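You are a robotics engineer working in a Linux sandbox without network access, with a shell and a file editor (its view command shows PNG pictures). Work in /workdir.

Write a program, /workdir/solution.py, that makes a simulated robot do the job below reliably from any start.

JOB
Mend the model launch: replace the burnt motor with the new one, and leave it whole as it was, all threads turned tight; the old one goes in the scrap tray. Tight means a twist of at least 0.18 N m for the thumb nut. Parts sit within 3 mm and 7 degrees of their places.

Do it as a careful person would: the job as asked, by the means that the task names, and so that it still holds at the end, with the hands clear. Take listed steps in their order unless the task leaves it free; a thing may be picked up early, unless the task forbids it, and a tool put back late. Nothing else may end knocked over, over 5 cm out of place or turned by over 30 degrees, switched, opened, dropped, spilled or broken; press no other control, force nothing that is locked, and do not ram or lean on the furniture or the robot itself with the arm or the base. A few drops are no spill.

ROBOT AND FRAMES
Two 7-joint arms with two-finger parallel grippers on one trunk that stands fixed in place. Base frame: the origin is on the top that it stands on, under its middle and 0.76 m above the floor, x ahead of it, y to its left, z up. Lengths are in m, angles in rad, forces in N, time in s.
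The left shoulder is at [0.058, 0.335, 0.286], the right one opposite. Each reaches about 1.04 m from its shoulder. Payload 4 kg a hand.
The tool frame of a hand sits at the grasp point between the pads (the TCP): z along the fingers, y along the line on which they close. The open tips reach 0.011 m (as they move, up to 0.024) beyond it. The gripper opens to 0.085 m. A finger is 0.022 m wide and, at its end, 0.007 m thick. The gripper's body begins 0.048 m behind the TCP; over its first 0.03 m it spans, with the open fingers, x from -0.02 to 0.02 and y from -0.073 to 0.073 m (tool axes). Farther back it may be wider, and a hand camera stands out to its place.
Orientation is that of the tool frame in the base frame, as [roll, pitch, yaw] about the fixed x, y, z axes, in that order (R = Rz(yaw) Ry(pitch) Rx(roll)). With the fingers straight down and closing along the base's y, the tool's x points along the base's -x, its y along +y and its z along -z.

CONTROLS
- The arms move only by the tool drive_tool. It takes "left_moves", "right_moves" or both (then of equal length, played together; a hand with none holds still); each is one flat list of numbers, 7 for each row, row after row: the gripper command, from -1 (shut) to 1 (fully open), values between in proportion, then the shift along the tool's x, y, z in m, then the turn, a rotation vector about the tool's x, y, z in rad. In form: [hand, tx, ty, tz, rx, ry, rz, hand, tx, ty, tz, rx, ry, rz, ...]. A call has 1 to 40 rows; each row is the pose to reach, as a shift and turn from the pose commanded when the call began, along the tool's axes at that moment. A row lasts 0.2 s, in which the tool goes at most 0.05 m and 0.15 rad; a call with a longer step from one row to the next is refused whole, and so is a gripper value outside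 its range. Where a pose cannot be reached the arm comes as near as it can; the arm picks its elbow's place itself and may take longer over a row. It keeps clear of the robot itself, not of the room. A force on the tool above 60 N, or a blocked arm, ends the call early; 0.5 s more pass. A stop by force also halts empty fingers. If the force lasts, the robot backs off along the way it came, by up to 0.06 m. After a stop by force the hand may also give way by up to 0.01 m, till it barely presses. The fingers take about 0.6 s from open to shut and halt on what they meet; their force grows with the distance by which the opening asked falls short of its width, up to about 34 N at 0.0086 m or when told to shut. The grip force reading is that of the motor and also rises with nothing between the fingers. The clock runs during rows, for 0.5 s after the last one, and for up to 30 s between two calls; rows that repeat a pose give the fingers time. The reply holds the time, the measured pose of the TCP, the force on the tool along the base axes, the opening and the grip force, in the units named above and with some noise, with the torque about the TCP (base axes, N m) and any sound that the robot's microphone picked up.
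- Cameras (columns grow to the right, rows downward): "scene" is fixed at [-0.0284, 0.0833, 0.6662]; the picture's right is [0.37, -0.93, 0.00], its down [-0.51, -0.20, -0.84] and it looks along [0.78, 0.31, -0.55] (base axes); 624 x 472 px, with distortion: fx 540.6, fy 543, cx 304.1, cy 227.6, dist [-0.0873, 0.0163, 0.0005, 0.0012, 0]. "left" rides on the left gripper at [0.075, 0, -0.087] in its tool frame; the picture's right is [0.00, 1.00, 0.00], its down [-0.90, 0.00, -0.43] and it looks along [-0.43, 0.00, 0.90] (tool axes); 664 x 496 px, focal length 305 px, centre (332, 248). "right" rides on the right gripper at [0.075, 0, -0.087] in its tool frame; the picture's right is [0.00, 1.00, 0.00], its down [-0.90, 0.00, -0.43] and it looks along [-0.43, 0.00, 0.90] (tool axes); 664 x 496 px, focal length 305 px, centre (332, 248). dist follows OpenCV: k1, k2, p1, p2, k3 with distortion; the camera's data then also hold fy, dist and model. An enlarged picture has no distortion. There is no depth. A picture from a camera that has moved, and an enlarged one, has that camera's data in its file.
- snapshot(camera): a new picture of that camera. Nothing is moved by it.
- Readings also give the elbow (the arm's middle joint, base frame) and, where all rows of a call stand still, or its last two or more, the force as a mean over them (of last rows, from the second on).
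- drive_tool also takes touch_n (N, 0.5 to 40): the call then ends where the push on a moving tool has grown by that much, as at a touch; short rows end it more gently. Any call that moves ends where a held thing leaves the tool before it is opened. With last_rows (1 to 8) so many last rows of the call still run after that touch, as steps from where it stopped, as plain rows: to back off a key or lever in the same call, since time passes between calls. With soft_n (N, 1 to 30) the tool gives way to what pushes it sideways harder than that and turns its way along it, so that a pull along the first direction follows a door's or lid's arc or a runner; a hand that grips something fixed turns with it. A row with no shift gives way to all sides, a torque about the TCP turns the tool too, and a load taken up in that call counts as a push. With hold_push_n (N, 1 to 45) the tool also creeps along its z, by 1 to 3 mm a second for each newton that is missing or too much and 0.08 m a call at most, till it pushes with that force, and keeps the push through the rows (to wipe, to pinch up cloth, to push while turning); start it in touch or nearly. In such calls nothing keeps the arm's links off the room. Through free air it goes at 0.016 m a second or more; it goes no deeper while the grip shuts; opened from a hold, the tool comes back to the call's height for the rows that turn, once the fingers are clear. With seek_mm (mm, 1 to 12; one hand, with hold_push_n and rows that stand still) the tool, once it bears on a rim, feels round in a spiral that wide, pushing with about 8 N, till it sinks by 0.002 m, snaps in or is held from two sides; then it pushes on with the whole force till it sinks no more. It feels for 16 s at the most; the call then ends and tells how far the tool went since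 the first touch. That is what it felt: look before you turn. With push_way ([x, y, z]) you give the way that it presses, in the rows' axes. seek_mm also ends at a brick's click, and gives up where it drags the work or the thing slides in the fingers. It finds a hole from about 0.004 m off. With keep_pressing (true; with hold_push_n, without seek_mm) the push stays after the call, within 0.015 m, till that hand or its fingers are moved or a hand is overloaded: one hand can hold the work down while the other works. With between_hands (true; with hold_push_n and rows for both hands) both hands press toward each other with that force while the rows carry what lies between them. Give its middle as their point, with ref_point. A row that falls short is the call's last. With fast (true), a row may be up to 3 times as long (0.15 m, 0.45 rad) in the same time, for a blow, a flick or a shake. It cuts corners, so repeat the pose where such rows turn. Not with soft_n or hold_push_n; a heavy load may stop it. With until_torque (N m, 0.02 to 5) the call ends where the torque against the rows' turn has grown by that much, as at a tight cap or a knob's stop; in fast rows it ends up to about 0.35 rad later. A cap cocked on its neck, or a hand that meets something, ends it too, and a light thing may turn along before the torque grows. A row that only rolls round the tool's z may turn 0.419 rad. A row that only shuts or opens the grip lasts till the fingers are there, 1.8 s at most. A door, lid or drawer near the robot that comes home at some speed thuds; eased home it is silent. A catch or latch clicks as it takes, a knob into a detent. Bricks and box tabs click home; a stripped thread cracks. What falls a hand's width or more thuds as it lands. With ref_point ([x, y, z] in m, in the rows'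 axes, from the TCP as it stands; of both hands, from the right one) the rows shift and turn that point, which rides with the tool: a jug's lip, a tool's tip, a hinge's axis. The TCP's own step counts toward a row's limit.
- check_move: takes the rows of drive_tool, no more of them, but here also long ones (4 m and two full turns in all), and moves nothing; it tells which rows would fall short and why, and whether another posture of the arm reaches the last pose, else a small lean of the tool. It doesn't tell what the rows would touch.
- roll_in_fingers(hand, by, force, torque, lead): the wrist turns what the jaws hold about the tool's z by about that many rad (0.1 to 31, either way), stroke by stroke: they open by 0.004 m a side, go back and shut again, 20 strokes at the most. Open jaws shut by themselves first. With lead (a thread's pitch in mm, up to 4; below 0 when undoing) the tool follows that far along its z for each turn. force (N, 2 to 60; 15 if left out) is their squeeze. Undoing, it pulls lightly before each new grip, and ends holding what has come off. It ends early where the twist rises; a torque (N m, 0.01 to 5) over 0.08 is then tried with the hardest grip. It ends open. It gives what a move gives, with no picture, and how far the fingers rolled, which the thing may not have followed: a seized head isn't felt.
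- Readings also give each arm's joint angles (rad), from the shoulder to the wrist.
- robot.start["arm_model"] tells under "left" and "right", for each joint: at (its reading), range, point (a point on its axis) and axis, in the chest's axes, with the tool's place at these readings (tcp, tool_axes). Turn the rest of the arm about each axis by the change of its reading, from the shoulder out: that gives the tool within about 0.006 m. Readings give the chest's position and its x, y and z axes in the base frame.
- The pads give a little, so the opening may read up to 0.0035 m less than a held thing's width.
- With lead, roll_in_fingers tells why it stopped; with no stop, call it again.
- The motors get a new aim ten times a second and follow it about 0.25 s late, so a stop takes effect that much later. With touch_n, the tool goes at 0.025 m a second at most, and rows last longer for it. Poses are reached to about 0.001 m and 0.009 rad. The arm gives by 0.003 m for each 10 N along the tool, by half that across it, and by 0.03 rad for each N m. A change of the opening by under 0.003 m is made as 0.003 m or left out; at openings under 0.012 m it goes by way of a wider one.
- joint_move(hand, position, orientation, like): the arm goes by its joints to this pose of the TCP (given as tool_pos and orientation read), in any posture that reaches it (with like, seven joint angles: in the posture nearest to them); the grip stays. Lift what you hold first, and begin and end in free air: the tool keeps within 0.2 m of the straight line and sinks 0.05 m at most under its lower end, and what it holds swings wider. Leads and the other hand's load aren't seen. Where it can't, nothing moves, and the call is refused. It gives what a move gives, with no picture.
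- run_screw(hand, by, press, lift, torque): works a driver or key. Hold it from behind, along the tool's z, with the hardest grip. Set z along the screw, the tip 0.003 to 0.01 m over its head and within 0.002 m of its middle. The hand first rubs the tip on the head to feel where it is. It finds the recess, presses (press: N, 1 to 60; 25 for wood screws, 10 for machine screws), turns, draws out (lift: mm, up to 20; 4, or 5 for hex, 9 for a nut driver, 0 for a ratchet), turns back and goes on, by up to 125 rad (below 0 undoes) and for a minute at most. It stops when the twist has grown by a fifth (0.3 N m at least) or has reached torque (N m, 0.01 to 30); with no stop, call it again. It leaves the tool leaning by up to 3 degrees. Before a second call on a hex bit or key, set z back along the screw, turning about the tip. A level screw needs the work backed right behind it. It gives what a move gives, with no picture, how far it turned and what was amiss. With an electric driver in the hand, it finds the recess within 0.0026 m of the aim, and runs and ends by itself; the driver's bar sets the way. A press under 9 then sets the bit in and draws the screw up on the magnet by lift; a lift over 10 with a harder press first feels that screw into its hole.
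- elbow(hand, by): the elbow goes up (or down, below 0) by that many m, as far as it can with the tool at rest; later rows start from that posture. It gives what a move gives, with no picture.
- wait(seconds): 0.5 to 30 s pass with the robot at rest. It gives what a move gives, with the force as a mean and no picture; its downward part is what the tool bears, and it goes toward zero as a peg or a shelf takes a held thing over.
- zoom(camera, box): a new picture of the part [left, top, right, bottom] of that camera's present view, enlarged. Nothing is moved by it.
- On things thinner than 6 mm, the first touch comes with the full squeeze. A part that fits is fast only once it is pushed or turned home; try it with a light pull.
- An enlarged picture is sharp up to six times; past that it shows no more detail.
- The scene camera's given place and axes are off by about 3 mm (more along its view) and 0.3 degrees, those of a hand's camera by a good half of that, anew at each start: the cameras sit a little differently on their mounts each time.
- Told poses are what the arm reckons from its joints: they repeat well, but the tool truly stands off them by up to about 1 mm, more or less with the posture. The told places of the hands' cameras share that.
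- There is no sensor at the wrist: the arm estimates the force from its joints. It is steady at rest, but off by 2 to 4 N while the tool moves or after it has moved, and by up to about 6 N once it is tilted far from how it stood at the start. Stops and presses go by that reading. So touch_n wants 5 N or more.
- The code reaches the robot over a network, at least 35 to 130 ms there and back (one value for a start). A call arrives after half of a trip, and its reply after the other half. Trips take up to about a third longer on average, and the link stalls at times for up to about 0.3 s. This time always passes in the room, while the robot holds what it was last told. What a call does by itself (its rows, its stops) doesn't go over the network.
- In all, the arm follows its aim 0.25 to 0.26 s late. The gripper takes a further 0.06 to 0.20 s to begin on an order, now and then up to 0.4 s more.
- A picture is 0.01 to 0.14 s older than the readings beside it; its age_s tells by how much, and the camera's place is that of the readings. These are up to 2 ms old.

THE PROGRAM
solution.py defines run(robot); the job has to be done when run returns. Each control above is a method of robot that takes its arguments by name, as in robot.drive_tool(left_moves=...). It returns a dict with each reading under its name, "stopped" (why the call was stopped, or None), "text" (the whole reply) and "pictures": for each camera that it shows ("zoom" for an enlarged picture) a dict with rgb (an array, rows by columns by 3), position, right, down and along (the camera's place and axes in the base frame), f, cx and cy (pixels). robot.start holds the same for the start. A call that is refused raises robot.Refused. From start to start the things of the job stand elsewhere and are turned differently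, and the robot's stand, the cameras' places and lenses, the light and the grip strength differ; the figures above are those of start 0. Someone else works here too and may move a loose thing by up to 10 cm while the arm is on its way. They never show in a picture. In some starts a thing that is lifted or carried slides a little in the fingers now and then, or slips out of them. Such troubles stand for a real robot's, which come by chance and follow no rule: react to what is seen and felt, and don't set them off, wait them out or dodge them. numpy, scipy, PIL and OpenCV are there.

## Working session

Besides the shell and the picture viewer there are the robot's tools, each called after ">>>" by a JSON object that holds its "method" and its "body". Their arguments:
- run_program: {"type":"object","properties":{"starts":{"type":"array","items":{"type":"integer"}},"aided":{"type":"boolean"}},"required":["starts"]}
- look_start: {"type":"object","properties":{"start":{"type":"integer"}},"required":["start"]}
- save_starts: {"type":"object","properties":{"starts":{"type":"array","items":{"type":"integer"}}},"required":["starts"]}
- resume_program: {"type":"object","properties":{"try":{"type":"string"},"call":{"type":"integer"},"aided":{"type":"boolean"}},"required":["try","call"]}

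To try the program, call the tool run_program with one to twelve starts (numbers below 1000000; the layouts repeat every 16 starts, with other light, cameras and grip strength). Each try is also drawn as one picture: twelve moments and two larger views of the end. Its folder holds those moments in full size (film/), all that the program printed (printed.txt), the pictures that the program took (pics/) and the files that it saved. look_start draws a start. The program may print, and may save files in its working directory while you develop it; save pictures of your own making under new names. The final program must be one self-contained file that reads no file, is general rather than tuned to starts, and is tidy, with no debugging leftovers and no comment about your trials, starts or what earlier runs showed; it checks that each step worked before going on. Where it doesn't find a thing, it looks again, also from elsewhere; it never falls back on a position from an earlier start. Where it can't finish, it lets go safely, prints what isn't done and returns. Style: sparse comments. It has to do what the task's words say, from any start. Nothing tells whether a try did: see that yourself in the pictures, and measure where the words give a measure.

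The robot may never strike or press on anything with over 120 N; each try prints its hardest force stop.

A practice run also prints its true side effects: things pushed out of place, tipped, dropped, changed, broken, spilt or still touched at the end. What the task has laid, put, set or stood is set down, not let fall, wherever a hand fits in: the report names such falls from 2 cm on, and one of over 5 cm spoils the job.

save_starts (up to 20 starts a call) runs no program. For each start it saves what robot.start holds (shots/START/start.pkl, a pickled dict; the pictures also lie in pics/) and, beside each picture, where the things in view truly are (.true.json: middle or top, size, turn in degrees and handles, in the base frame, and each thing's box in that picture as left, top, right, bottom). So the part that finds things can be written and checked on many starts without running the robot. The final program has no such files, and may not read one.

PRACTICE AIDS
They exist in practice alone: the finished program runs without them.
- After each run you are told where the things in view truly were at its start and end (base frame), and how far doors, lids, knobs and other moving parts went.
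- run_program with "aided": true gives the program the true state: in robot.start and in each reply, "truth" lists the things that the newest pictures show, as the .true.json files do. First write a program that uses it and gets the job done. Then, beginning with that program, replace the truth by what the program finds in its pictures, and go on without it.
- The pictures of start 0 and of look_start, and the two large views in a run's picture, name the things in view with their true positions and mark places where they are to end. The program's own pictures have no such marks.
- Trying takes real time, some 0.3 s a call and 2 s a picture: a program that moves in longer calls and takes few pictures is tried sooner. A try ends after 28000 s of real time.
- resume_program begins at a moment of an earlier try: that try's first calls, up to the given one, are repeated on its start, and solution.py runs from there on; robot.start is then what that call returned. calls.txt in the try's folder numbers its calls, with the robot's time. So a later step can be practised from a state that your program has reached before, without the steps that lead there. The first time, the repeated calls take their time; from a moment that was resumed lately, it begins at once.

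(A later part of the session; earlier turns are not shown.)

View /tmp/s1.png

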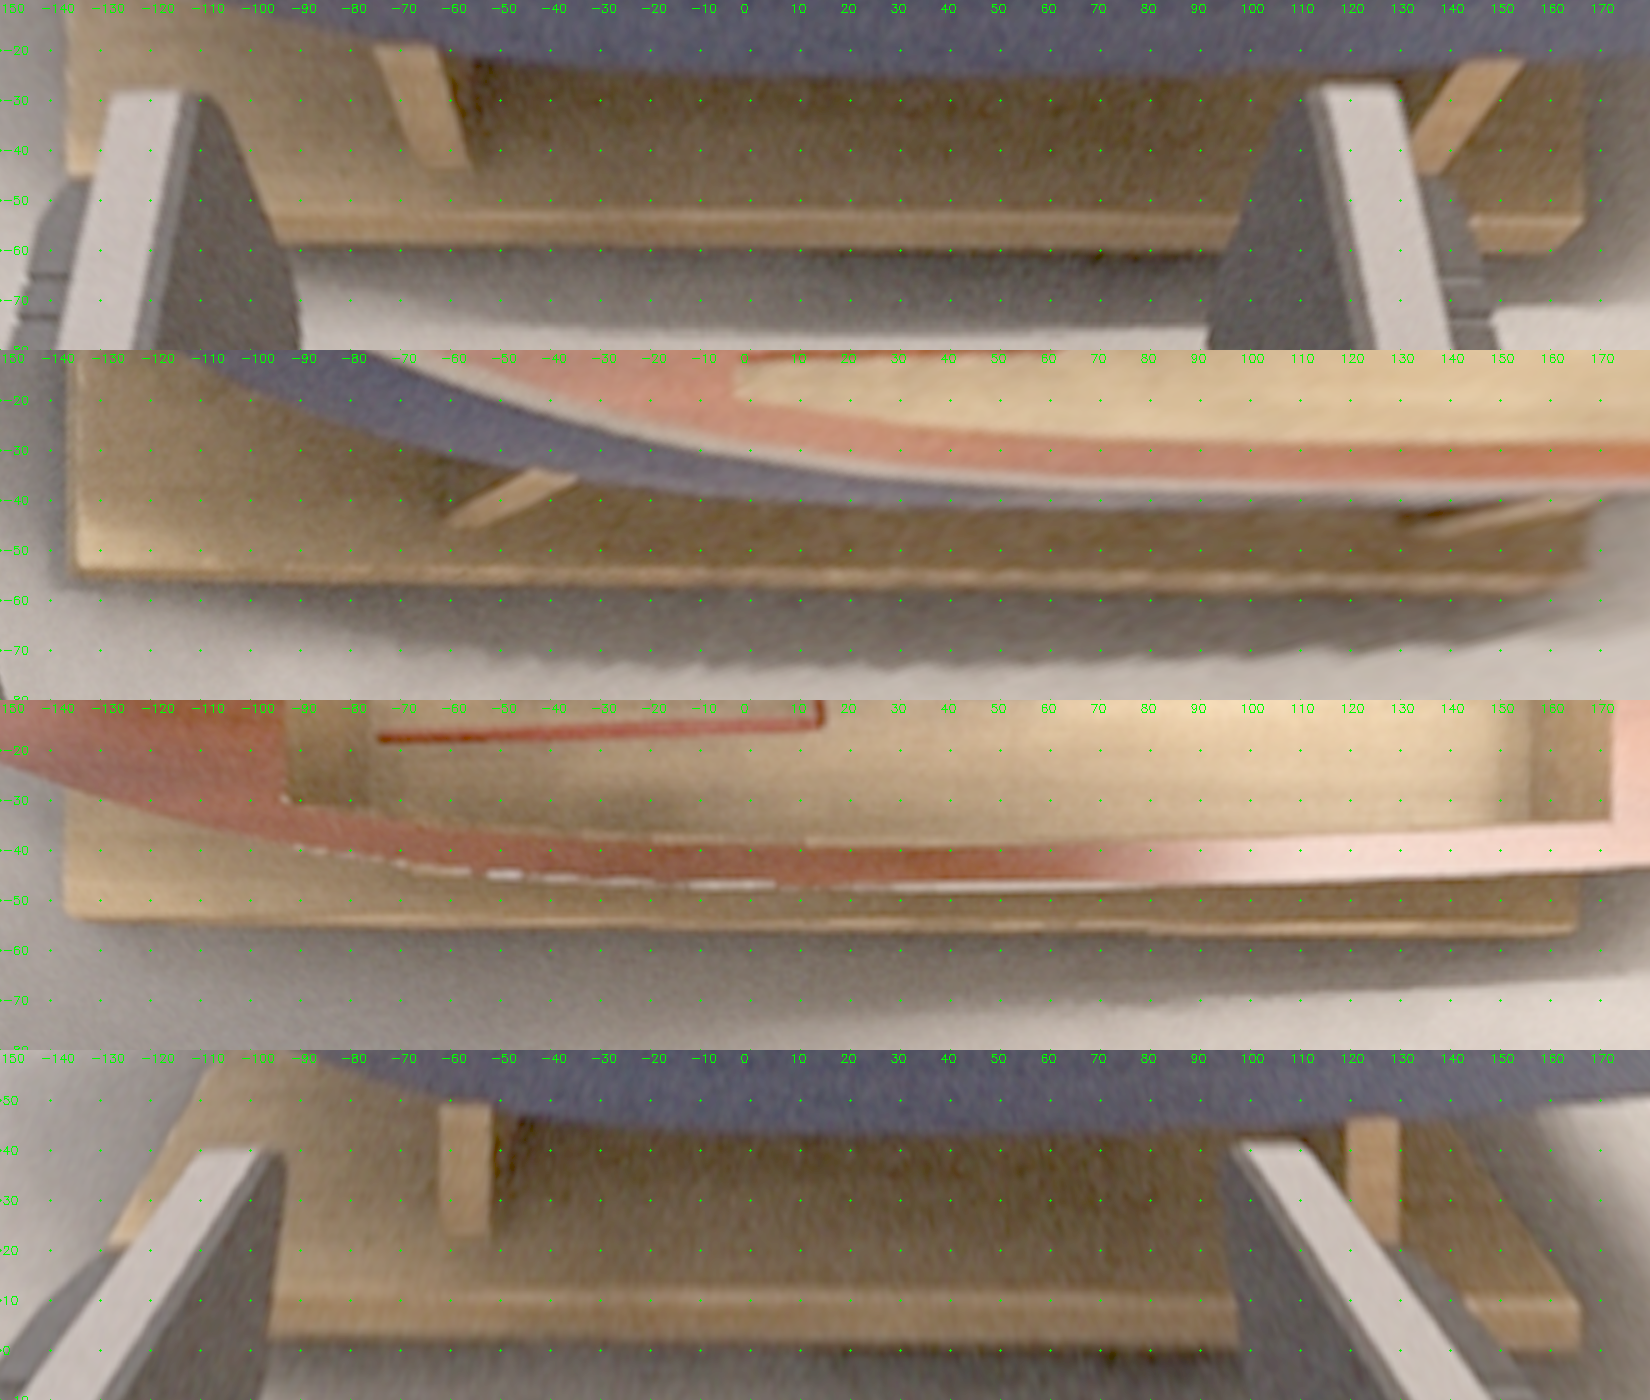

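```bash
cd /workdir && ls -la . src dev && cat src/a_head.py src/b_shape.py
```

```text
.:
total 56
drwxr-xr-x  8 agent agent  4096 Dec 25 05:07 .
drwxr-xr-x 22 root  root   4096 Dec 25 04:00 ..
drwxr-xr-x  2 agent agent  4096 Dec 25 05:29 dev
drwxr-xr-x  2 agent agent  4096 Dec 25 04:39 pics
drwxr-xr-x 62 agent agent  4096 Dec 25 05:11 runs
drwxr-xr-x 18 agent agent  4096 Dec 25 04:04 shots
-rw-r--r--  1 agent agent 13994 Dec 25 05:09 solution.py
drwxr-xr-x  2 agent agent  4096 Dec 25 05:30 src
drwxr-xr-x  3 agent agent  4096 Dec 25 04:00 start0
-rw-r--r--  1 agent agent   655 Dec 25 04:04 tools_list.py

dev:
total 96
drwxr-xr-x 2 agent agent 4096 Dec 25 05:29 .
drwxr-xr-x 8 agent agent 4096 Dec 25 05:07 ..
-rw-r--r-- 1 agent agent 2136 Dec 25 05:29 P.pkl
-rw-r--r-- 1 agent agent 7373 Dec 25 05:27 ba.py
-rw-r--r-- 1 agent agent 3659 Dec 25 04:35 base.py
-rw-r--r-- 1 agent agent 7743 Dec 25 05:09 collect1.py
-rw-r--r-- 1 agent agent  661 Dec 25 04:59 comp.py
-rw-r--r-- 1 agent agent  757 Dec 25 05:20 data.py
-rw-r--r-- 1 agent agent 1204 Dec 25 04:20 grid.py
-rw-r--r-- 1 agent agent  998 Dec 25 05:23 lib.py
-rw-r--r-- 1 agent agent 2020 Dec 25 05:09 mock0.py
-rw-r--r-- 1 agent agent 4886 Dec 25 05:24 models.py
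-rw-r--r-- 1 agent agent 2066 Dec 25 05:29 mounts.pkl
-rw-r--r-- 1 agent agent 1176 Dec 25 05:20 ortho.py
-rw-r--r-- 1 agent agent 9412 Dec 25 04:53 rough.py
-rw-r--r-- 1 agent agent  508 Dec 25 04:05 sheet.py
-rw-r--r-- 1 agent agent  523 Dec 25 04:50 short.py
-rw-r--r-- 1 agent agent 1342 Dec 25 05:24 t_boat.py
-rw-r--r-- 1 agent agent  698 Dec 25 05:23 t_fing.py

src:
total 44
drwxr-xr-x 2 agent agent  4096 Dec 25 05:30 .
drwxr-xr-x 8 agent agent  4096 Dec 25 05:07 ..
-rw-r--r-- 1 agent agent  1749 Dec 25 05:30 a_head.py
-rw-r--r-- 1 agent agent 11114 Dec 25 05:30 b_shape.py
-rw-r--r-- 1 agent agent  8954 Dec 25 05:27 c_view.py
-rw-r--r-- 1 agent agent  4519 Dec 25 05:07 d_hand.py
"""Replaces the burnt motor of the model launch, with the left arm and its camera.

Poses are 4 x 4 matrices in the base frame. Shapes are written in millimetres and kept in metres.
"""
import functools
import itertools

import cv2
import numpy as np
from numpy.lib.stride_tricks import sliding_window_view
from scipy.spatial.transform import Rotation

X, Y, Z = np.eye(3)
MM = 1e-3
DEG = np.pi / 180


class Trouble(Exception):
    """A step did not go as planned."""


class Dropped(Trouble):
    """The part is no longer in the fingers."""


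# ---------------------------------------------------------------- poses

def rot(vector):
    return Rotation.from_rotvec(vector).as_matrix()


def rotvec(matrix):
    return Rotation.from_matrix(matrix[:3, :3]).as_rotvec()


def pose(position=(0, 0, 0), turn=np.eye(3)):
    T = np.eye(4)
    T[:3, :3], T[:3, 3] = turn, position
    return T


def inv(T):
    return pose(-T[:3, :3].T @ T[:3, 3], T[:3, :3].T)


def apply(T, points):
    return np.asarray(points) @ T[:3, :3].T + T[:3, 3]


def unit(v):
    return v / np.maximum(np.linalg.norm(v, axis=-1, keepdims=True), 1e-12)


def angle(a, b):
    return float(np.arccos(np.clip(unit(a) @ unit(b), -1, 1)))


def wrap(a):
    return (a + np.pi) % (2 * np.pi) - np.pi


def heading(T):
    return float(np.arctan2(T[1, 0], T[0, 0]))


def swing(a, b):
    """The shortest rotation that takes direction a to direction b, as a vector."""
    axis = np.cross(a, b)
    if np.linalg.norm(axis) < 1e-9:
        axis = np.cross(a, X if abs(a[0]) < 0.9 else Y)
    return unit(axis) * angle(a, b)


def raised(T, by):
    return pose(by * Z) @ T


def backed(T, by):
    return T @ pose(-by * Z)


def at_height(T, z):
    return raised(T, z - T[2, 3])

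# ---------------------------------------------------------------- shapes

def ring(radius, z, count=12, x=0.0, y=0.0):
    a = np.arange(count) * 2 * np.pi / count
    return np.stack([x + radius * np.cos(a), y + radius * np.sin(a), np.full(count, float(z))], 1)


def rectangle(x0, x1, y0, y1, z, corner=0.0):
    if not corner:
        return np.array([[x0, y0, z], [x1, y0, z], [x1, y1, z], [x0, y1, z]], float)
    c = corner
    return np.array([[x0 + c, y0, z], [x1 - c, y0, z], [x1, y0 + c, z], [x1, y1 - c, z],
                     [x1 - c, y1, z], [x0 + c, y1, z], [x0, y1 - c, z], [x0, y0 + c, z]], float)


def along_x(points):
    return np.roll(points, 1, axis=1)


class Shape:
    """Convex solids, with points along the edges that show as lines and points over the faces."""

    def __init__(self, spacing):
        self.spacing = spacing
        self.faces, self.lines, self.patches = [], [], []

    def line(self, a, b, normal, other=None, smooth=False):
        """An edge between two faces; a smooth one shows only where it is the outline."""
        a, b = np.array(a, float), np.array(b, float)
        count = int(np.linalg.norm(b - a) / self.spacing + 0.52)
        other = normal if other is None else other
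        for s in (np.arange(max(count, 1)) + 0.5) / max(count, 1):
            self.lines.append([*(a + s * (b - a)) * MM, *unit(b - a), *normal, *other, smooth])

    def chain(self, points, normal, other=None, closed=True):
        for a, b in zip(points, np.roll(points, -1, axis=0) if closed else points[1:]):
            self.line(a, b, normal, other)

    def loft(self, low, high, edges='low high side', colour=None):
        """The solid between two polygons that have the same number of corners."""
        low, high = np.array(low, float), np.array(high, float)
        corners = np.vstack([low, high])
        count = len(low)
        polygons = [np.array([low[i - 1], low[i], high[i], high[i - 1]]) for i in range(count)] + [low, high]
        normals = np.array([unit(np.cross(p, np.roll(p, -1, axis=0)).sum(0)) for p in polygons])
        normals *= np.sign([n @ (p.mean(0) - corners.mean(0)) for n, p in zip(normals, polygons)])[:, None]
        self.faces.append(np.c_[normals, (corners @ normals.T).max(0) * MM])
        for i in range(count):
            if 'low' in edges:
                self.line(low[i - 1], low[i], normals[i], normals[-2], 'rims' in edges)
            if 'high' in edges:
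                self.line(high[i - 1], high[i], normals[i], normals[-1], 'rims' in edges)
            if 'side' in edges:
                following = normals[(i + 1) % count]
                self.line(low[i], high[i], normals[i], following, 'rims' in edges or normals[i] @ following > 0.78)
        for polygon, normal in zip(polygons, normals):
            for point in spread(polygon, 2 * self.spacing):
                self.patches.append([*point * MM, *normal, -1 if colour is None else colour])

    def box(self, x0, x1, y0, y1, z0, z1, **options):
        self.loft(rectangle(x0, x1, y0, y1, z0), rectangle(x0, x1, y0, y1, z1), **options)

    def finish(self):
        lines, patches = np.reshape(self.lines, (-1, 13)), np.reshape(self.patches, (-1, 7))
        self.points, self.tangents, self.normals, self.others = np.split(lines[:, :12], 4, axis=1)
        self.smooth = lines[:, 12] > 0
        self.planes = np.vstack(self.faces)
        self.starts = np.cumsum([0] + [len(f) for f in self.faces[:-1]])
        patches = patches[self.distance(patches[:, :3] + 0.3 * MM * patches[:, 3:6]) > 0]
        self.skin, self.skin_normals, self.skin_colours = patches[:, :3], patches[:, 3:6], patches[:, 6].astype(int)
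        self.hull = np.vstack([self.points, self.skin])
        self.radius = float(np.linalg.norm(self.hull, axis=1).max())
        return self

    def distance(self, points):
        """How far points lie outside the shape; never more than the true distance."""
        heights = points @ self.planes[:, :3].T - self.planes[:, 3]
        return np.maximum.reduceat(heights, self.starts, axis=-1).min(-1)

    def hides(self, points, eye):
        near = points @ self.planes[:, :3].T - self.planes[:, 3] + 0.3 * MM
        slope = self.planes[:, :3] @ eye - self.planes[:, 3] + 0.3 * MM - near
        crossing = -near / np.where(np.abs(slope) < 1e-9, 1e-9, slope)
        enter = np.maximum.reduceat(np.where(slope < 0, crossing, 0), self.starts, axis=1)
        leave = np.minimum.reduceat(np.where(slope < 0, 1, crossing), self.starts, axis=1)
        return (np.minimum(leave, 1) > np.maximum(enter, 0)).any(1)

    def facing(self, eye):
        rays = eye - self.points
        first, second = (rays * self.normals).sum(1) > 0, (rays * self.others).sum(1) > 0
        return np.where(self.smooth, first != second, first | second)


def spread(polygon, spacing):
    """Points spread over a flat convex polygon."""
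    middle = polygon.mean(0)
    if len(polygon) == 4:
        a, b, c, d = polygon
        counts = [int(np.linalg.norm(q - a) / spacing) + 1 for q in (b, d)]
        s, t = [((np.arange(n) + 0.5) / n) for n in counts]
        return [(1 - v) * (a + u * (b - a)) + v * (d + u * (c - d)) for u in s for v in t]
    size = np.linalg.norm(polygon - middle, axis=1).max()
    return middle + 0.62 * (polygon - middle)[::1 if size > spacing else 4]


RED, ORANGE, BRASS, STEEL, CHARRED = range(5)
DECK_HEIGHT, FLOOR_HEIGHT, STUD_HEIGHT = 76.3, 46.7, 97.0


def boat_shape():
    """The origin is on the table under the stud, and x points aft."""
    s = Shape(4)
    x = np.array([-175, -150, -120, -90, -59, -30, 0, 35, 80, 141, 206])
    beam = np.array([0.01, 18.1, 35.2, 47.1, 54.6, 58.5, 59.9, 59.9, 59, 56, 50.4])
    well, rim, sole = x[4:10], beam[4:10] - 6, beam[4:10] * 0.765
    deck, floor = DECK_HEIGHT, FLOOR_HEIGHT

    def outline(xs, halves, z):
        side = np.c_[xs, halves, np.full(len(xs), z)]
        return np.vstack([side * [1, -1, 1], side[::-1]])

    for line in outline(x, beam, deck), outline(well, rim, deck), outline(well, sole, floor):
        s.chain(line, Z)
    s.loft(outline(np.maximum(x[:5], -140 + np.arange(5)), 0.7 * beam[:5], 30), outline(x[:5], beam[:5], deck), '')
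    s.loft(outline(x[9:], 0.75 * beam[9:], 30), outline(x[9:], beam[9:], deck), '')
    s.loft(outline(well, 0.75 * beam[4:10], 30), outline(well, sole + 6, floor), '')
    for side, i in itertools.product((-1, 1), range(5)):
        s.loft(*[np.array([[well[j], sole[j], floor], [well[j], sole[j] + 6, floor], [well[j], rim[j] + 6, deck],
                           [well[j], rim[j], deck]]) * [1, side, 1] for j in (i, i + 1)], '')
    s.box(-113.3, -61.7, -27.5, 27.5, 97, 98.9, edges='high')
    s.box(-110, -63, -25, 25, deck, 100, edges='')
    s.box(STAND0, STAND1, -STANDW, STANDW, 0, STANDH, edges='')
    for chock in CHOCKS:
        s.box(chock, chock + 10, -CHOCKW, CHOCKW, STANDH, 30, edges='')
    s.spacing = 2.5
    plate = [rectangle(-35.7, 61.5, -20.9, 20.9, z, 2) for z in (floor, 52.7)]
    s.loft(*plate, 'low high rims')
    s.box(-34.4, 60.2, -19.6, 19.6, 52.7, 54, edges='')
    s.loft(ring(5.5, 54), ring(5.5, 74), '')
    s.loft(ring(3.1, 74, 16), ring(3.1, STUD_HEIGHT - 1.5, 16), 'side')
    s.box(-32, -20, -8, 8, 54, 77, edges='')
    s.loft(ring(3.05, 77, 16, -26), ring(3.05, 84, 16, -26), 'side')
    for post, side in itertools.product((17.05, 49.05), (-1, 1)):
        s.box(post, post + 5.9, side * 15.6, side * 20.05, 54, 67.1, edges='high side')
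    for stop in (11, 57.5):
        s.box(stop, stop + 3.4, -13, 13, 54, 60, edges='')
    s.loft(along_x(ring(9, 65, 8, 0, 50)), along_x(ring(9, 72, 8, 0, 50)), '')
    s.loft(along_x(ring(3, 72, 16, 0, 49.1)), along_x(ring(3, 141, 16, 0, 49.1)), 'side')
    return s.finish()


def tray_shape():
    s = Shape(4)
    s.chain(rectangle(-59.8, 59.8, -44.8, 44.8, 27.8, 4.7), Z)
    s.chain(rectangle(-57.4, 57.4, -42.4, 42.4, 27.8, 2.7), Z)
    s.box(-56, 56, -41, 41, 0, 4, edges='', colour=RED)
    for side in (-1, 1):
        s.box(side * 55.5, side * 59.5, -41, 41, 0, 27.5, edges='', colour=RED)
        s.box(-56, 56, side * 40.5, side * 44.5, 0, 27.5, edges='', colour=RED)
    return s.finish()


def nut_shape():
    s = Shape(2.3)
    s.loft(ring(13.6, -5.5), ring(13.6, 5.5), colour=BRASS)
    s.loft(ring(7, -10.5), ring(7, -5.5), colour=BRASS)
    s.chain(ring(3.25, 5.5), Z)
    s.chain(ring(3.25, -10.5), -Z)
    return s.finish()


def clamp_shape():
    s = Shape(2.5)
    s.box(-40.1, 40.1, -10.08, 10.08, -4.95, 4.95, colour=ORANGE)
    for side in (-1, 1):
        s.chain(ring(3.6, side * 4.95, x=-5), side * Z)
        s.chain(ring(3.45, side * 4.95, x=-31), side * Z)
    return s.finish()


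def motor_shape(body, cap):
    """The pinion is at the +x end."""
    s = Shape(2.5)
    arc = np.arcsin(11.5 / 15) * np.linspace(-1, 1, 5)
    arc = np.r_[arc, arc + np.pi]

    def section(x):
        return np.c_[np.full(10, x), 15 * np.cos(arc), 15 * np.sin(arc)]

    s.loft(section(-20.6), section(-12.9), 'low side', cap)
    s.loft(section(-12.9), section(20.4), 'high side', body)
    for a, b in zip(section(-12.9), np.roll(section(-12.9), 1, axis=0)):
        s.line(a, b, unit((a + b) * [0, 1, 1]))
    for side, top in itertools.product((-1, 1), repeat=2):
        s.chain(rectangle(9.15, 15.1, side * 3.75, side * 6.25, top * 11.5), top * Z)
    s.loft(along_x(ring(4.7, 28.2, 10)), along_x(ring(4.7, 35, 10)))
    return s.finish()


def pad_shape():
    """The light sides of the two pads at full opening, in the tool frame."""
    s = Shape(1.5)
    for side in (-1, 1):
        s.chain(along_x(rectangle(side * 44.3, side * 49.45, -26.35, 7.9, 11)), X)
        s.box(-11, 10.5, side * 44.3, side * 49.45, -26.35, 7.9, edges='')
    return s.finish()


def tip_length(opening):
    """How far the fingertips reach beyond the TCP; they swing forward as they close."""
    return 0.024 - 0.013 * (max(opening - 0.02, 0) / 0.065) ** 2


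@functools.cache
def gripper_shape(opening_mm):
    s = Shape(3)
    half, tip = opening_mm / 2, tip_length(opening_mm * MM) / MM
    for side in (-1, 1):
        s.loft(rectangle(-11, 11, side * half, side * (half + 7), tip - 38),
               rectangle(-11, 11, side * half, side * (half + 7), tip - 3.5))
        s.loft(rectangle(-11, 11, side * half, side * (half + 7), tip - 3.5),
               rectangle(-8, 8, side * half, side * (half + 7), tip), 'high')
        s.loft(rectangle(-8, 8, side * (half + 7), side * (half + 13.5), tip - 38),
               rectangle(-6.5, 6.5, side * (half + 7), side * (half + 13), tip - 9), 'high side')
    s.spacing = 7
    for side in (-1, 1):
        s.loft(rectangle(-14, 14, side * half, side * (half + 16), tip - 37),
               rectangle(-19, 19, side * half, side * min(half + 38, 75), tip - 50))
        s.box(-20, 20, side * min(half, 20), side * max(min(half + 38, 75), 66), -92, tip - 50)
    s.box(-21, 21, -25, 25, -92, -48)
    s.spacing = 12
    s.loft(ring(46, -200, 8), ring(46, -83, 8))
    s.box(-56, -30, -25, 25, -150, -83)
    s.box(40, 100, -46, 46, -117, -88.5)
    return s.finish()
```

```bash
cd /workdir && cat src/c_view.py src/d_hand.py dev/lib.py dev/data.py
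```

```text
# ---------------------------------------------------------------- seeing

class View:
    """A picture, with the camera's pose and what is known to stand in front of it."""

    def __init__(self, picture, camera, blockers=()):
        self.rgb = picture['rgb']
        self.camera = camera
        self.eye = camera[:3, 3]
        self.f = picture['f']
        self.centre = np.array([picture['cx'], picture['cy']]) - 0.5
        self.size = np.array(self.rgb.shape[1::-1])
        self.blockers = list(blockers)
        self.image = (self.rgb.astype(np.float32) / 255) ** 0.7
        self.cache = {}

    def project(self, points):
        local = (points - self.eye) @ self.camera[:3, :3]
        depth = np.maximum(local[..., 2], 1e-3)
        return self.centre + self.f * local[..., :2] / depth[..., None], depth

    def shows(self, points, blockers=()):
        pixels, depth = self.project(points)
        seen = (pixels > 3).all(1) & (pixels < self.size - 4).all(1) & (depth > 0.02)
        for shape, T in itertools.chain(self.blockers, blockers):
            if seen.any():
                back = inv(T)
                seen[seen] = ~shape.hides(apply(back, points[seen]), apply(back, self.eye))
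        return seen

    def gradient(self, blur):
        """The colour gradients at this blur, and how steep one must be to stand out from the grain."""
        if blur not in self.cache:
            smooth = cv2.GaussianBlur(self.image, (0, 0), blur)
            gx, gy = [cv2.Sobel(smooth, cv2.CV_32F, *d, scale=blur / 8) for d in ((1, 0), (0, 1))]
            grain = np.median(np.sqrt((gx[::4, ::4] ** 2 + gy[::4, ::4] ** 2).sum(2)))
            self.cache[blur] = gx, gy, max(2.2 * grain, 0.007)
        return self.cache[blur]

    def edges(self, points, tangents, reach):
        """For each edge point: how far across it the picture's edge lies, how plain that is, and which way."""
        pixels, depth = self.project(points)
        run = unit(self.project(points + 1e-4 * tangents)[0] - pixels)
        across = run[:, ::-1] * [-1, 1]
        scale = self.f / depth
        reach = np.maximum(reach * scale, 1.3)
        blur = 0.8 if np.median(reach) < 5 else 1.4 if np.median(reach) < 14 else 2.5
        gx, gy, grain = self.gradient(blur)
        count = int(np.clip(1.5 * reach.max() / blur, 3, 20))
        steps = np.arange(-count - 1, count + 2) / count
        comb = pixels[:, None] + (reach[:, None] * steps)[..., None] * across[:, None]
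        combs = [(comb + shift * blur * run[:, None]).astype(np.float32) for shift in (-1.5, 0, 1.5)]
        gx, gy = [sum(cv2.remap(g, at, None, cv2.INTER_LINEAR) for at in combs) / 3 for g in (gx, gy)]
        nx, ny = across[:, 0, None, None], across[:, 1, None, None]
        steep = np.linalg.norm(gx * nx + gy * ny, axis=2)
        askew = np.linalg.norm(gx * ny - gy * nx, axis=2)
        before, here, after = steep[:, :-2], steep[:, 1:-1], steep[:, 2:]
        clear = np.maximum(here - 1.5 * askew[:, 1:-1], 0) * ((here >= before) & (here > after))
        plain = clear ** 2 / (clear ** 2 + grain ** 2)
        best = (plain * (clear + 1e-9) ** 0.15 * (1 - 0.5 * steps[1:-1] ** 2)).argmax(1)
        pick = np.arange(len(points)), best
        bend = np.minimum((before + after - 2 * here)[pick], -1e-9)
        offset = (steps[1:-1][best] + np.clip(0.5 * (before - after)[pick] / bend, -0.5, 0.5) / count) * reach
        ray = (pixels - self.centre) / self.f
        way = np.c_[across, -(across * ray).sum(1)] @ self.camera[:3, :3].T
        return offset / scale, plain[pick], way, reach / scale

    def maps(self, zoom):
        """The picture shrunk by zoom, as one map of nearby edges for each of eight directions."""
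        if ('maps', zoom) not in self.cache:
            small = cv2.resize(self.image, None, fx=zoom, fy=zoom, interpolation=cv2.INTER_AREA)
            small = cv2.GaussianBlur(small, (0, 0), 0.6)
            gx, gy = [cv2.Sobel(small, cv2.CV_32F, *d, scale=1 / 8) for d in ((1, 0), (0, 1))]
            doubled = (gx * gx - gy * gy).sum(2) + 2j * (gx * gy).sum(2)
            steep = np.sqrt(np.abs(doubled))
            grain = max(2.5 * np.median(steep), 0.012)
            plain = steep ** 2 / (steep ** 2 + grain ** 2)
            layers = []
            for k in range(8):
                layer = plain * np.maximum(np.cos(np.angle(doubled) - k * np.pi / 4), 0) ** 2
                layer = layer.astype(np.float32) * (steep >= 0.75 * cv2.dilate(steep, np.ones((3, 3))))
                layer = 0.7 * cv2.dilate(layer, np.ones((3, 3))) + 0.3 * layer
                layers.append(layer - 0.6 * cv2.blur(layer, (15, 15)))
            self.cache['maps', zoom] = np.array(layers)
        return self.cache['maps', zoom]

    def gather(self, layers, zoom, which, points, shifts):
        """The mean that the points read from their layers, for each shift."""
        turn = self.camera[:3, :3]
        local, shifts = ((points - self.eye) @ turn).astype(np.float32), (shifts @ turn).astype(np.float32)
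        scale = np.float32(self.f * zoom) / (local[:, 2] + shifts[:, 2, None])
        column, row = [np.clip((local[:, i] + shifts[:, i, None]) * scale + np.float32((self.centre[i] + 0.5) * zoom),
                               0, layers.shape[2 - i] - 1).astype(np.int32) for i in (0, 1)]
        return layers.ravel()[(which * layers.shape[1] + row) * layers.shape[2] + column].mean(1)

    def scan(self, shape, T, shifts, cell):
        """How well the shape's edges match, to about cell mm, at each shift from the pose."""
        which = np.flatnonzero(shape.facing(apply(inv(T), self.eye)))
        which = which[np.linspace(0, len(which) - 1, min(len(which), 80)).astype(int)]
        points = apply(T, shape.points[which])
        pixels, depth = self.project(points)
        run = self.project(points + 1e-4 * shape.tangents[which] @ T[:3, :3].T)[0] - pixels
        direction = np.round(np.arctan2(run[:, 0], -run[:, 1]) * 8 / np.pi).astype(np.int32) % 8
        zoom = min(1.0, 2 ** (round(3 * np.log2(self.project(T[:3, 3])[1] / (self.f * cell * MM))) / 3))
        return self.gather(self.maps(zoom), zoom, direction, points, shifts)


def grid(step, *halves):
    return np.array(list(itertools.product(*[np.arange(-(h // step), h // step + 1) * step * MM for h in halves])))


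def visible_edges(shape, T, view, blockers):
    """The edge points of a shape that a view shows, and the share that they are of those facing it."""
    facing = np.flatnonzero(shape.facing(apply(inv(T), view.eye)))
    facing = facing[~shape.hides(shape.points[facing], apply(inv(T), view.eye))]
    seen = facing[view.shows(apply(T, shape.points[facing]), blockers)]
    return seen, len(seen) / max(len(facing), 1)


def fit(shape, T, views, slack, blockers=(), reaches=(4, 2.5, 1.5, 1, 0.6, 0.6), axes=np.eye(3), prior=None):
    """Moves a shape till its edges lie on the pictures' edges.

    slack says how far it may shift (mm) and turn (degrees) along the given axes.
    """
    prior = T if prior is None else prior
    frame = np.kron(np.eye(2), axes)
    stiffness = frame @ np.diag((np.array(slack) * ([MM] * 3 + [DEG] * 3)) ** -2.0) @ frame.T
    for turn, reach in enumerate(reaches):
        if turn % 2 == 0:
            seen = [visible_edges(shape, T, view, blockers)[0] for view in views]
        rows = []
        for view, which in zip(views, seen):
            if len(which) > 3:
                points = apply(T, shape.points[which])
                offset, plain, way, span = view.edges(points, shape.tangents[which] @ T[:3, :3].T, reach * MM)
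                rows.append(np.c_[way, np.cross(points - T[:3, 3], way), offset, plain, span])
        if not rows:
            break
        rows = np.vstack(rows)
        J, offset, plain, span = rows[:, :6], *rows[:, 6:].T
        away = np.r_[prior[:3, 3] - T[:3, 3], rotvec(prior[:3, :3] @ T[:3, :3].T)]
        step = np.zeros(6)
        for width in (1.0, 0.5, 0.3):
            weight = plain / (1 + ((offset - J @ step) / (width * span)) ** 2) ** 2
            weight *= min(1, 60 / len(J)) / (0.25 * span) ** 2
            step = np.linalg.solve(J.T * weight @ J + stiffness, J.T @ (weight * offset) + stiffness @ away)
        T = pose(T[:3, 3] + step[:3], rot(step[3:]) @ T[:3, :3])
    return T


def support(shape, T, views, blockers=()):
    """The share of a shape's visible edges that the pictures bear out, and how much of it they show."""
    total = count = shown = 0
    for view in views:
        which, share = visible_edges(shape, T, view, blockers)
        if len(which) > 3:
            offset, plain, _, span = view.edges(apply(T, shape.points[which]),
                                                shape.tangents[which] @ T[:3, :3].T, 0.7 * MM)
            total += (plain * np.clip(1.6 - 1.2 * np.abs(offset) / span, 0, 1)).sum()
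            count += len(which)
            shown = max(shown, share)
    return total / max(count, 1), shown


# ---------------------------------------------------------------- the arm

SHOULDER = np.array([0.058, 0.335, 0.286])
WRIST_TO_TCP = 0.31
WRIST_REACH = 0.722
TWIST_LIMIT = 155 * DEG
FULL_OPENING = 0.085
DOWN = np.diag([1.0, -1.0, -1.0])


def tool_pose(position, yaw, lean=(0, 0, 0)):
    """Fingers down with the camera on the side given by yaw, then leant by a level rotation vector."""
    return pose(position, rot(lean) @ rot(yaw * Z) @ DOWN)


def bearing(position):
    return float(np.arctan2(position[1] - SHOULDER[1], position[0] - SHOULDER[0]))


def lean_and_twist(T):
    """Twist is the yaw from the shoulder's bearing; the wrist's dead zone lies at half a turn."""
    lean = swing(-Z, T[:3, 2])
    return lean, wrap(heading(rot(-lean) @ T[:3, :3]) - bearing(backed(T, WRIST_TO_TCP)[:3, 3]))


def stretch(T):
    return float(np.linalg.norm(backed(T, WRIST_TO_TCP)[:3, 3] - SHOULDER))


def reachable(T):
    return stretch(T) <= WRIST_REACH and abs(lean_and_twist(T)[1]) <= TWIST_LIMIT


def within_reach(T, pivot=None):
    """The pose, leant outward about the pivot by as little as the arm needs."""
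    pivot = T[:3, 3] if pivot is None else pivot
    axis = rot(bearing(pivot) * Z) @ -Y
    for lean in np.arange(0, 60) * DEG:
        leant = pose(pivot, rot(axis * lean)) @ pose(-pivot) @ T
        if stretch(leant) <= WRIST_REACH - 0.005:
            break
    return leant


class Hand:
    def __init__(self, robot):
        self.robot = robot
        self.read(robot.start)
        self.aim = self.pose
        self.opening = FULL_OPENING

    def read(self, reply):
        self.reply = reply
        turn = Rotation.from_euler('xyz', reply['left_orientation']).as_matrix()
        self.pose = pose(reply['left_tool_pos'], turn)
        self.width = reply['left_gripper_width']
        self.force = np.array(reply['left_force'])
        return reply

    def drive(self, steps, **options):
        """Runs rows of (shift, turn) from the present aim. True if a touch or a torque ended them."""
        grip = 2 * self.opening / FULL_OPENING - 1
        rows = [float(v) for shift, turn in steps for v in (grip, *shift, *turn)]
        reply = self.read(self.robot.drive_tool(left_moves=rows, **options))
        self.aim = self.aim @ pose(steps[-1][0], rot(steps[-1][1]))
        stopped = reply['stopped'] or ('out of reach' in reply['text'] and 'out of reach')
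        if not stopped:
            return False
        self.aim = self.pose
        if 'left the tool' in stopped:
            raise Dropped('the part slipped out of the fingers')
        if 'asked' not in stopped:
            raise Trouble(stopped)
        return True

    def line(self, goal, step=0.04, **options):
        """Moves straight to the goal, twisting the way round that the wrist allows."""
        start = self.aim
        (lean0, twist0), (lean1, twist1) = lean_and_twist(start), lean_and_twist(goal)
        yaw0 = heading(rot(-lean0) @ start[:3, :3])
        spin = twist1 - twist0
        spin += wrap(heading(rot(-lean1) @ goal[:3, :3]) - yaw0 - spin)
        shift = goal[:3, 3] - start[:3, 3]
        turning = np.hypot(spin, np.linalg.norm(lean1 - lean0))
        count = int(max(np.linalg.norm(shift) / step, turning / 0.135)) + 1
        path = [tool_pose(start[:3, 3] + s * shift, yaw0 + s * spin, lean0 + s * (lean1 - lean0))
                for s in np.arange(1, count + 1) / count]
        for piece in np.array_split(path, int(max(count / 40, turning / 2.8)) + 1):
            steps = inv(self.aim) @ piece
            if self.drive([(T[:3, 3], rotvec(T)) for T in steps], **options):
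                return True
        return False

    def move(self, goal, step=0.04):
        """A move through free air; what the arm misses it by is taken out of later aims."""
        for _ in range(3):
            self.line(goal, step)
            miss = inv(self.aim) @ self.pose
            if np.linalg.norm(miss[:3, 3]) < 1.5 * MM and np.linalg.norm(rotvec(miss)) < 0.015:
                self.aim = self.aim @ pose(miss[:3, 3] / 2, rot(rotvec(miss) / 2))
                return
            self.aim = self.pose
        raise Trouble('the arm does not reach its aim')

    def set_opening(self, opening):
        self.opening = float(np.clip(opening, 0, FULL_OPENING))
        self.drive([(np.zeros(3), np.zeros(3))])

    def spin(self, by, **options):
        count = int(abs(by) / 0.415) + 1
        return self.drive([(np.zeros(3), by * i / count * Z) for i in range(1, count + 1)], **options)

import sys, types, os; sys.path.insert(0,'/workdir/dev')
from data import *
def build(parts):
    m=types.ModuleType('S'); src=''.join(open(f'/workdir/src/{p}.py').read() for p in parts)
    open('/tmp/S_src.py','w').write(src); exec(compile(src,'/tmp/S_src.py','exec'),m.__dict__); return m
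def told(d,S):
    R=np.array([d['right'],d['down'],d['along']]).T; u,_,v=np.linalg.svd(R); return S.pose(d['position'],u@v)
def draw(S,view,items,blockers=(),gam=0.7,k=1,dots=True):
    im=(255*(view.rgb/255.)**gam).astype(np.uint8)
    if k!=1: im=cv2.resize(im,None,fx=k,fy=k,interpolation=cv2.INTER_CUBIC)
    im=np.ascontiguousarray(im)
    for shape,T,col in items:
        w,_=S.visible_edges(shape,T,view,blockers); P=S.apply(T,shape.points[w]); t=shape.tangents[w]@T[:3,:3].T*shape.spacing*0.25e-3
        a=(view.project(P-t)[0]+0.5)*k-0.5; b=(view.project(P+t)[0]+0.5)*k-0.5
        for p,q in zip(a,b): cv2.line(im,tuple(np.int32(p*16)),tuple(np.int32(q*16)),col,1,cv2.LINE_AA,4)
    return im
import pickle, cv2, numpy as np, glob
def load(run):
    D=pickle.load(open(f'/workdir/runs/{run}/data.pkl','rb'))
    for d in D: d['rgb']=cv2.imdecode(d['png'],1); d['run']=run
    return D
def sheet(ims,cols,out='/tmp/s1.png',labels=None,maxw=2000):
    H=max(i.shape[0] for i in ims); W=max(i.shape[1] for i in ims); rows=(len(ims)+cols-1)//cols
    S=np.zeros((H*rows,W*cols,3),np.uint8)
    for k,i in enumerate(ims):
        i=np.ascontiguousarray(i).copy()
        if labels: cv2.putText(i,str(labels[k]),(4,18),0,0.6,(0,255,0),2)
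        S[k//cols*H:k//cols*H+i.shape[0],k%cols*W:k%cols*W+i.shape[1]]=i
    if S.shape[1]>maxw: S=cv2.resize(S,None,fx=maxw/S.shape[1],fy=maxw/S.shape[1],interpolation=cv2.INTER_AREA)
    cv2.imwrite(out,S[:,:,::-1])
```

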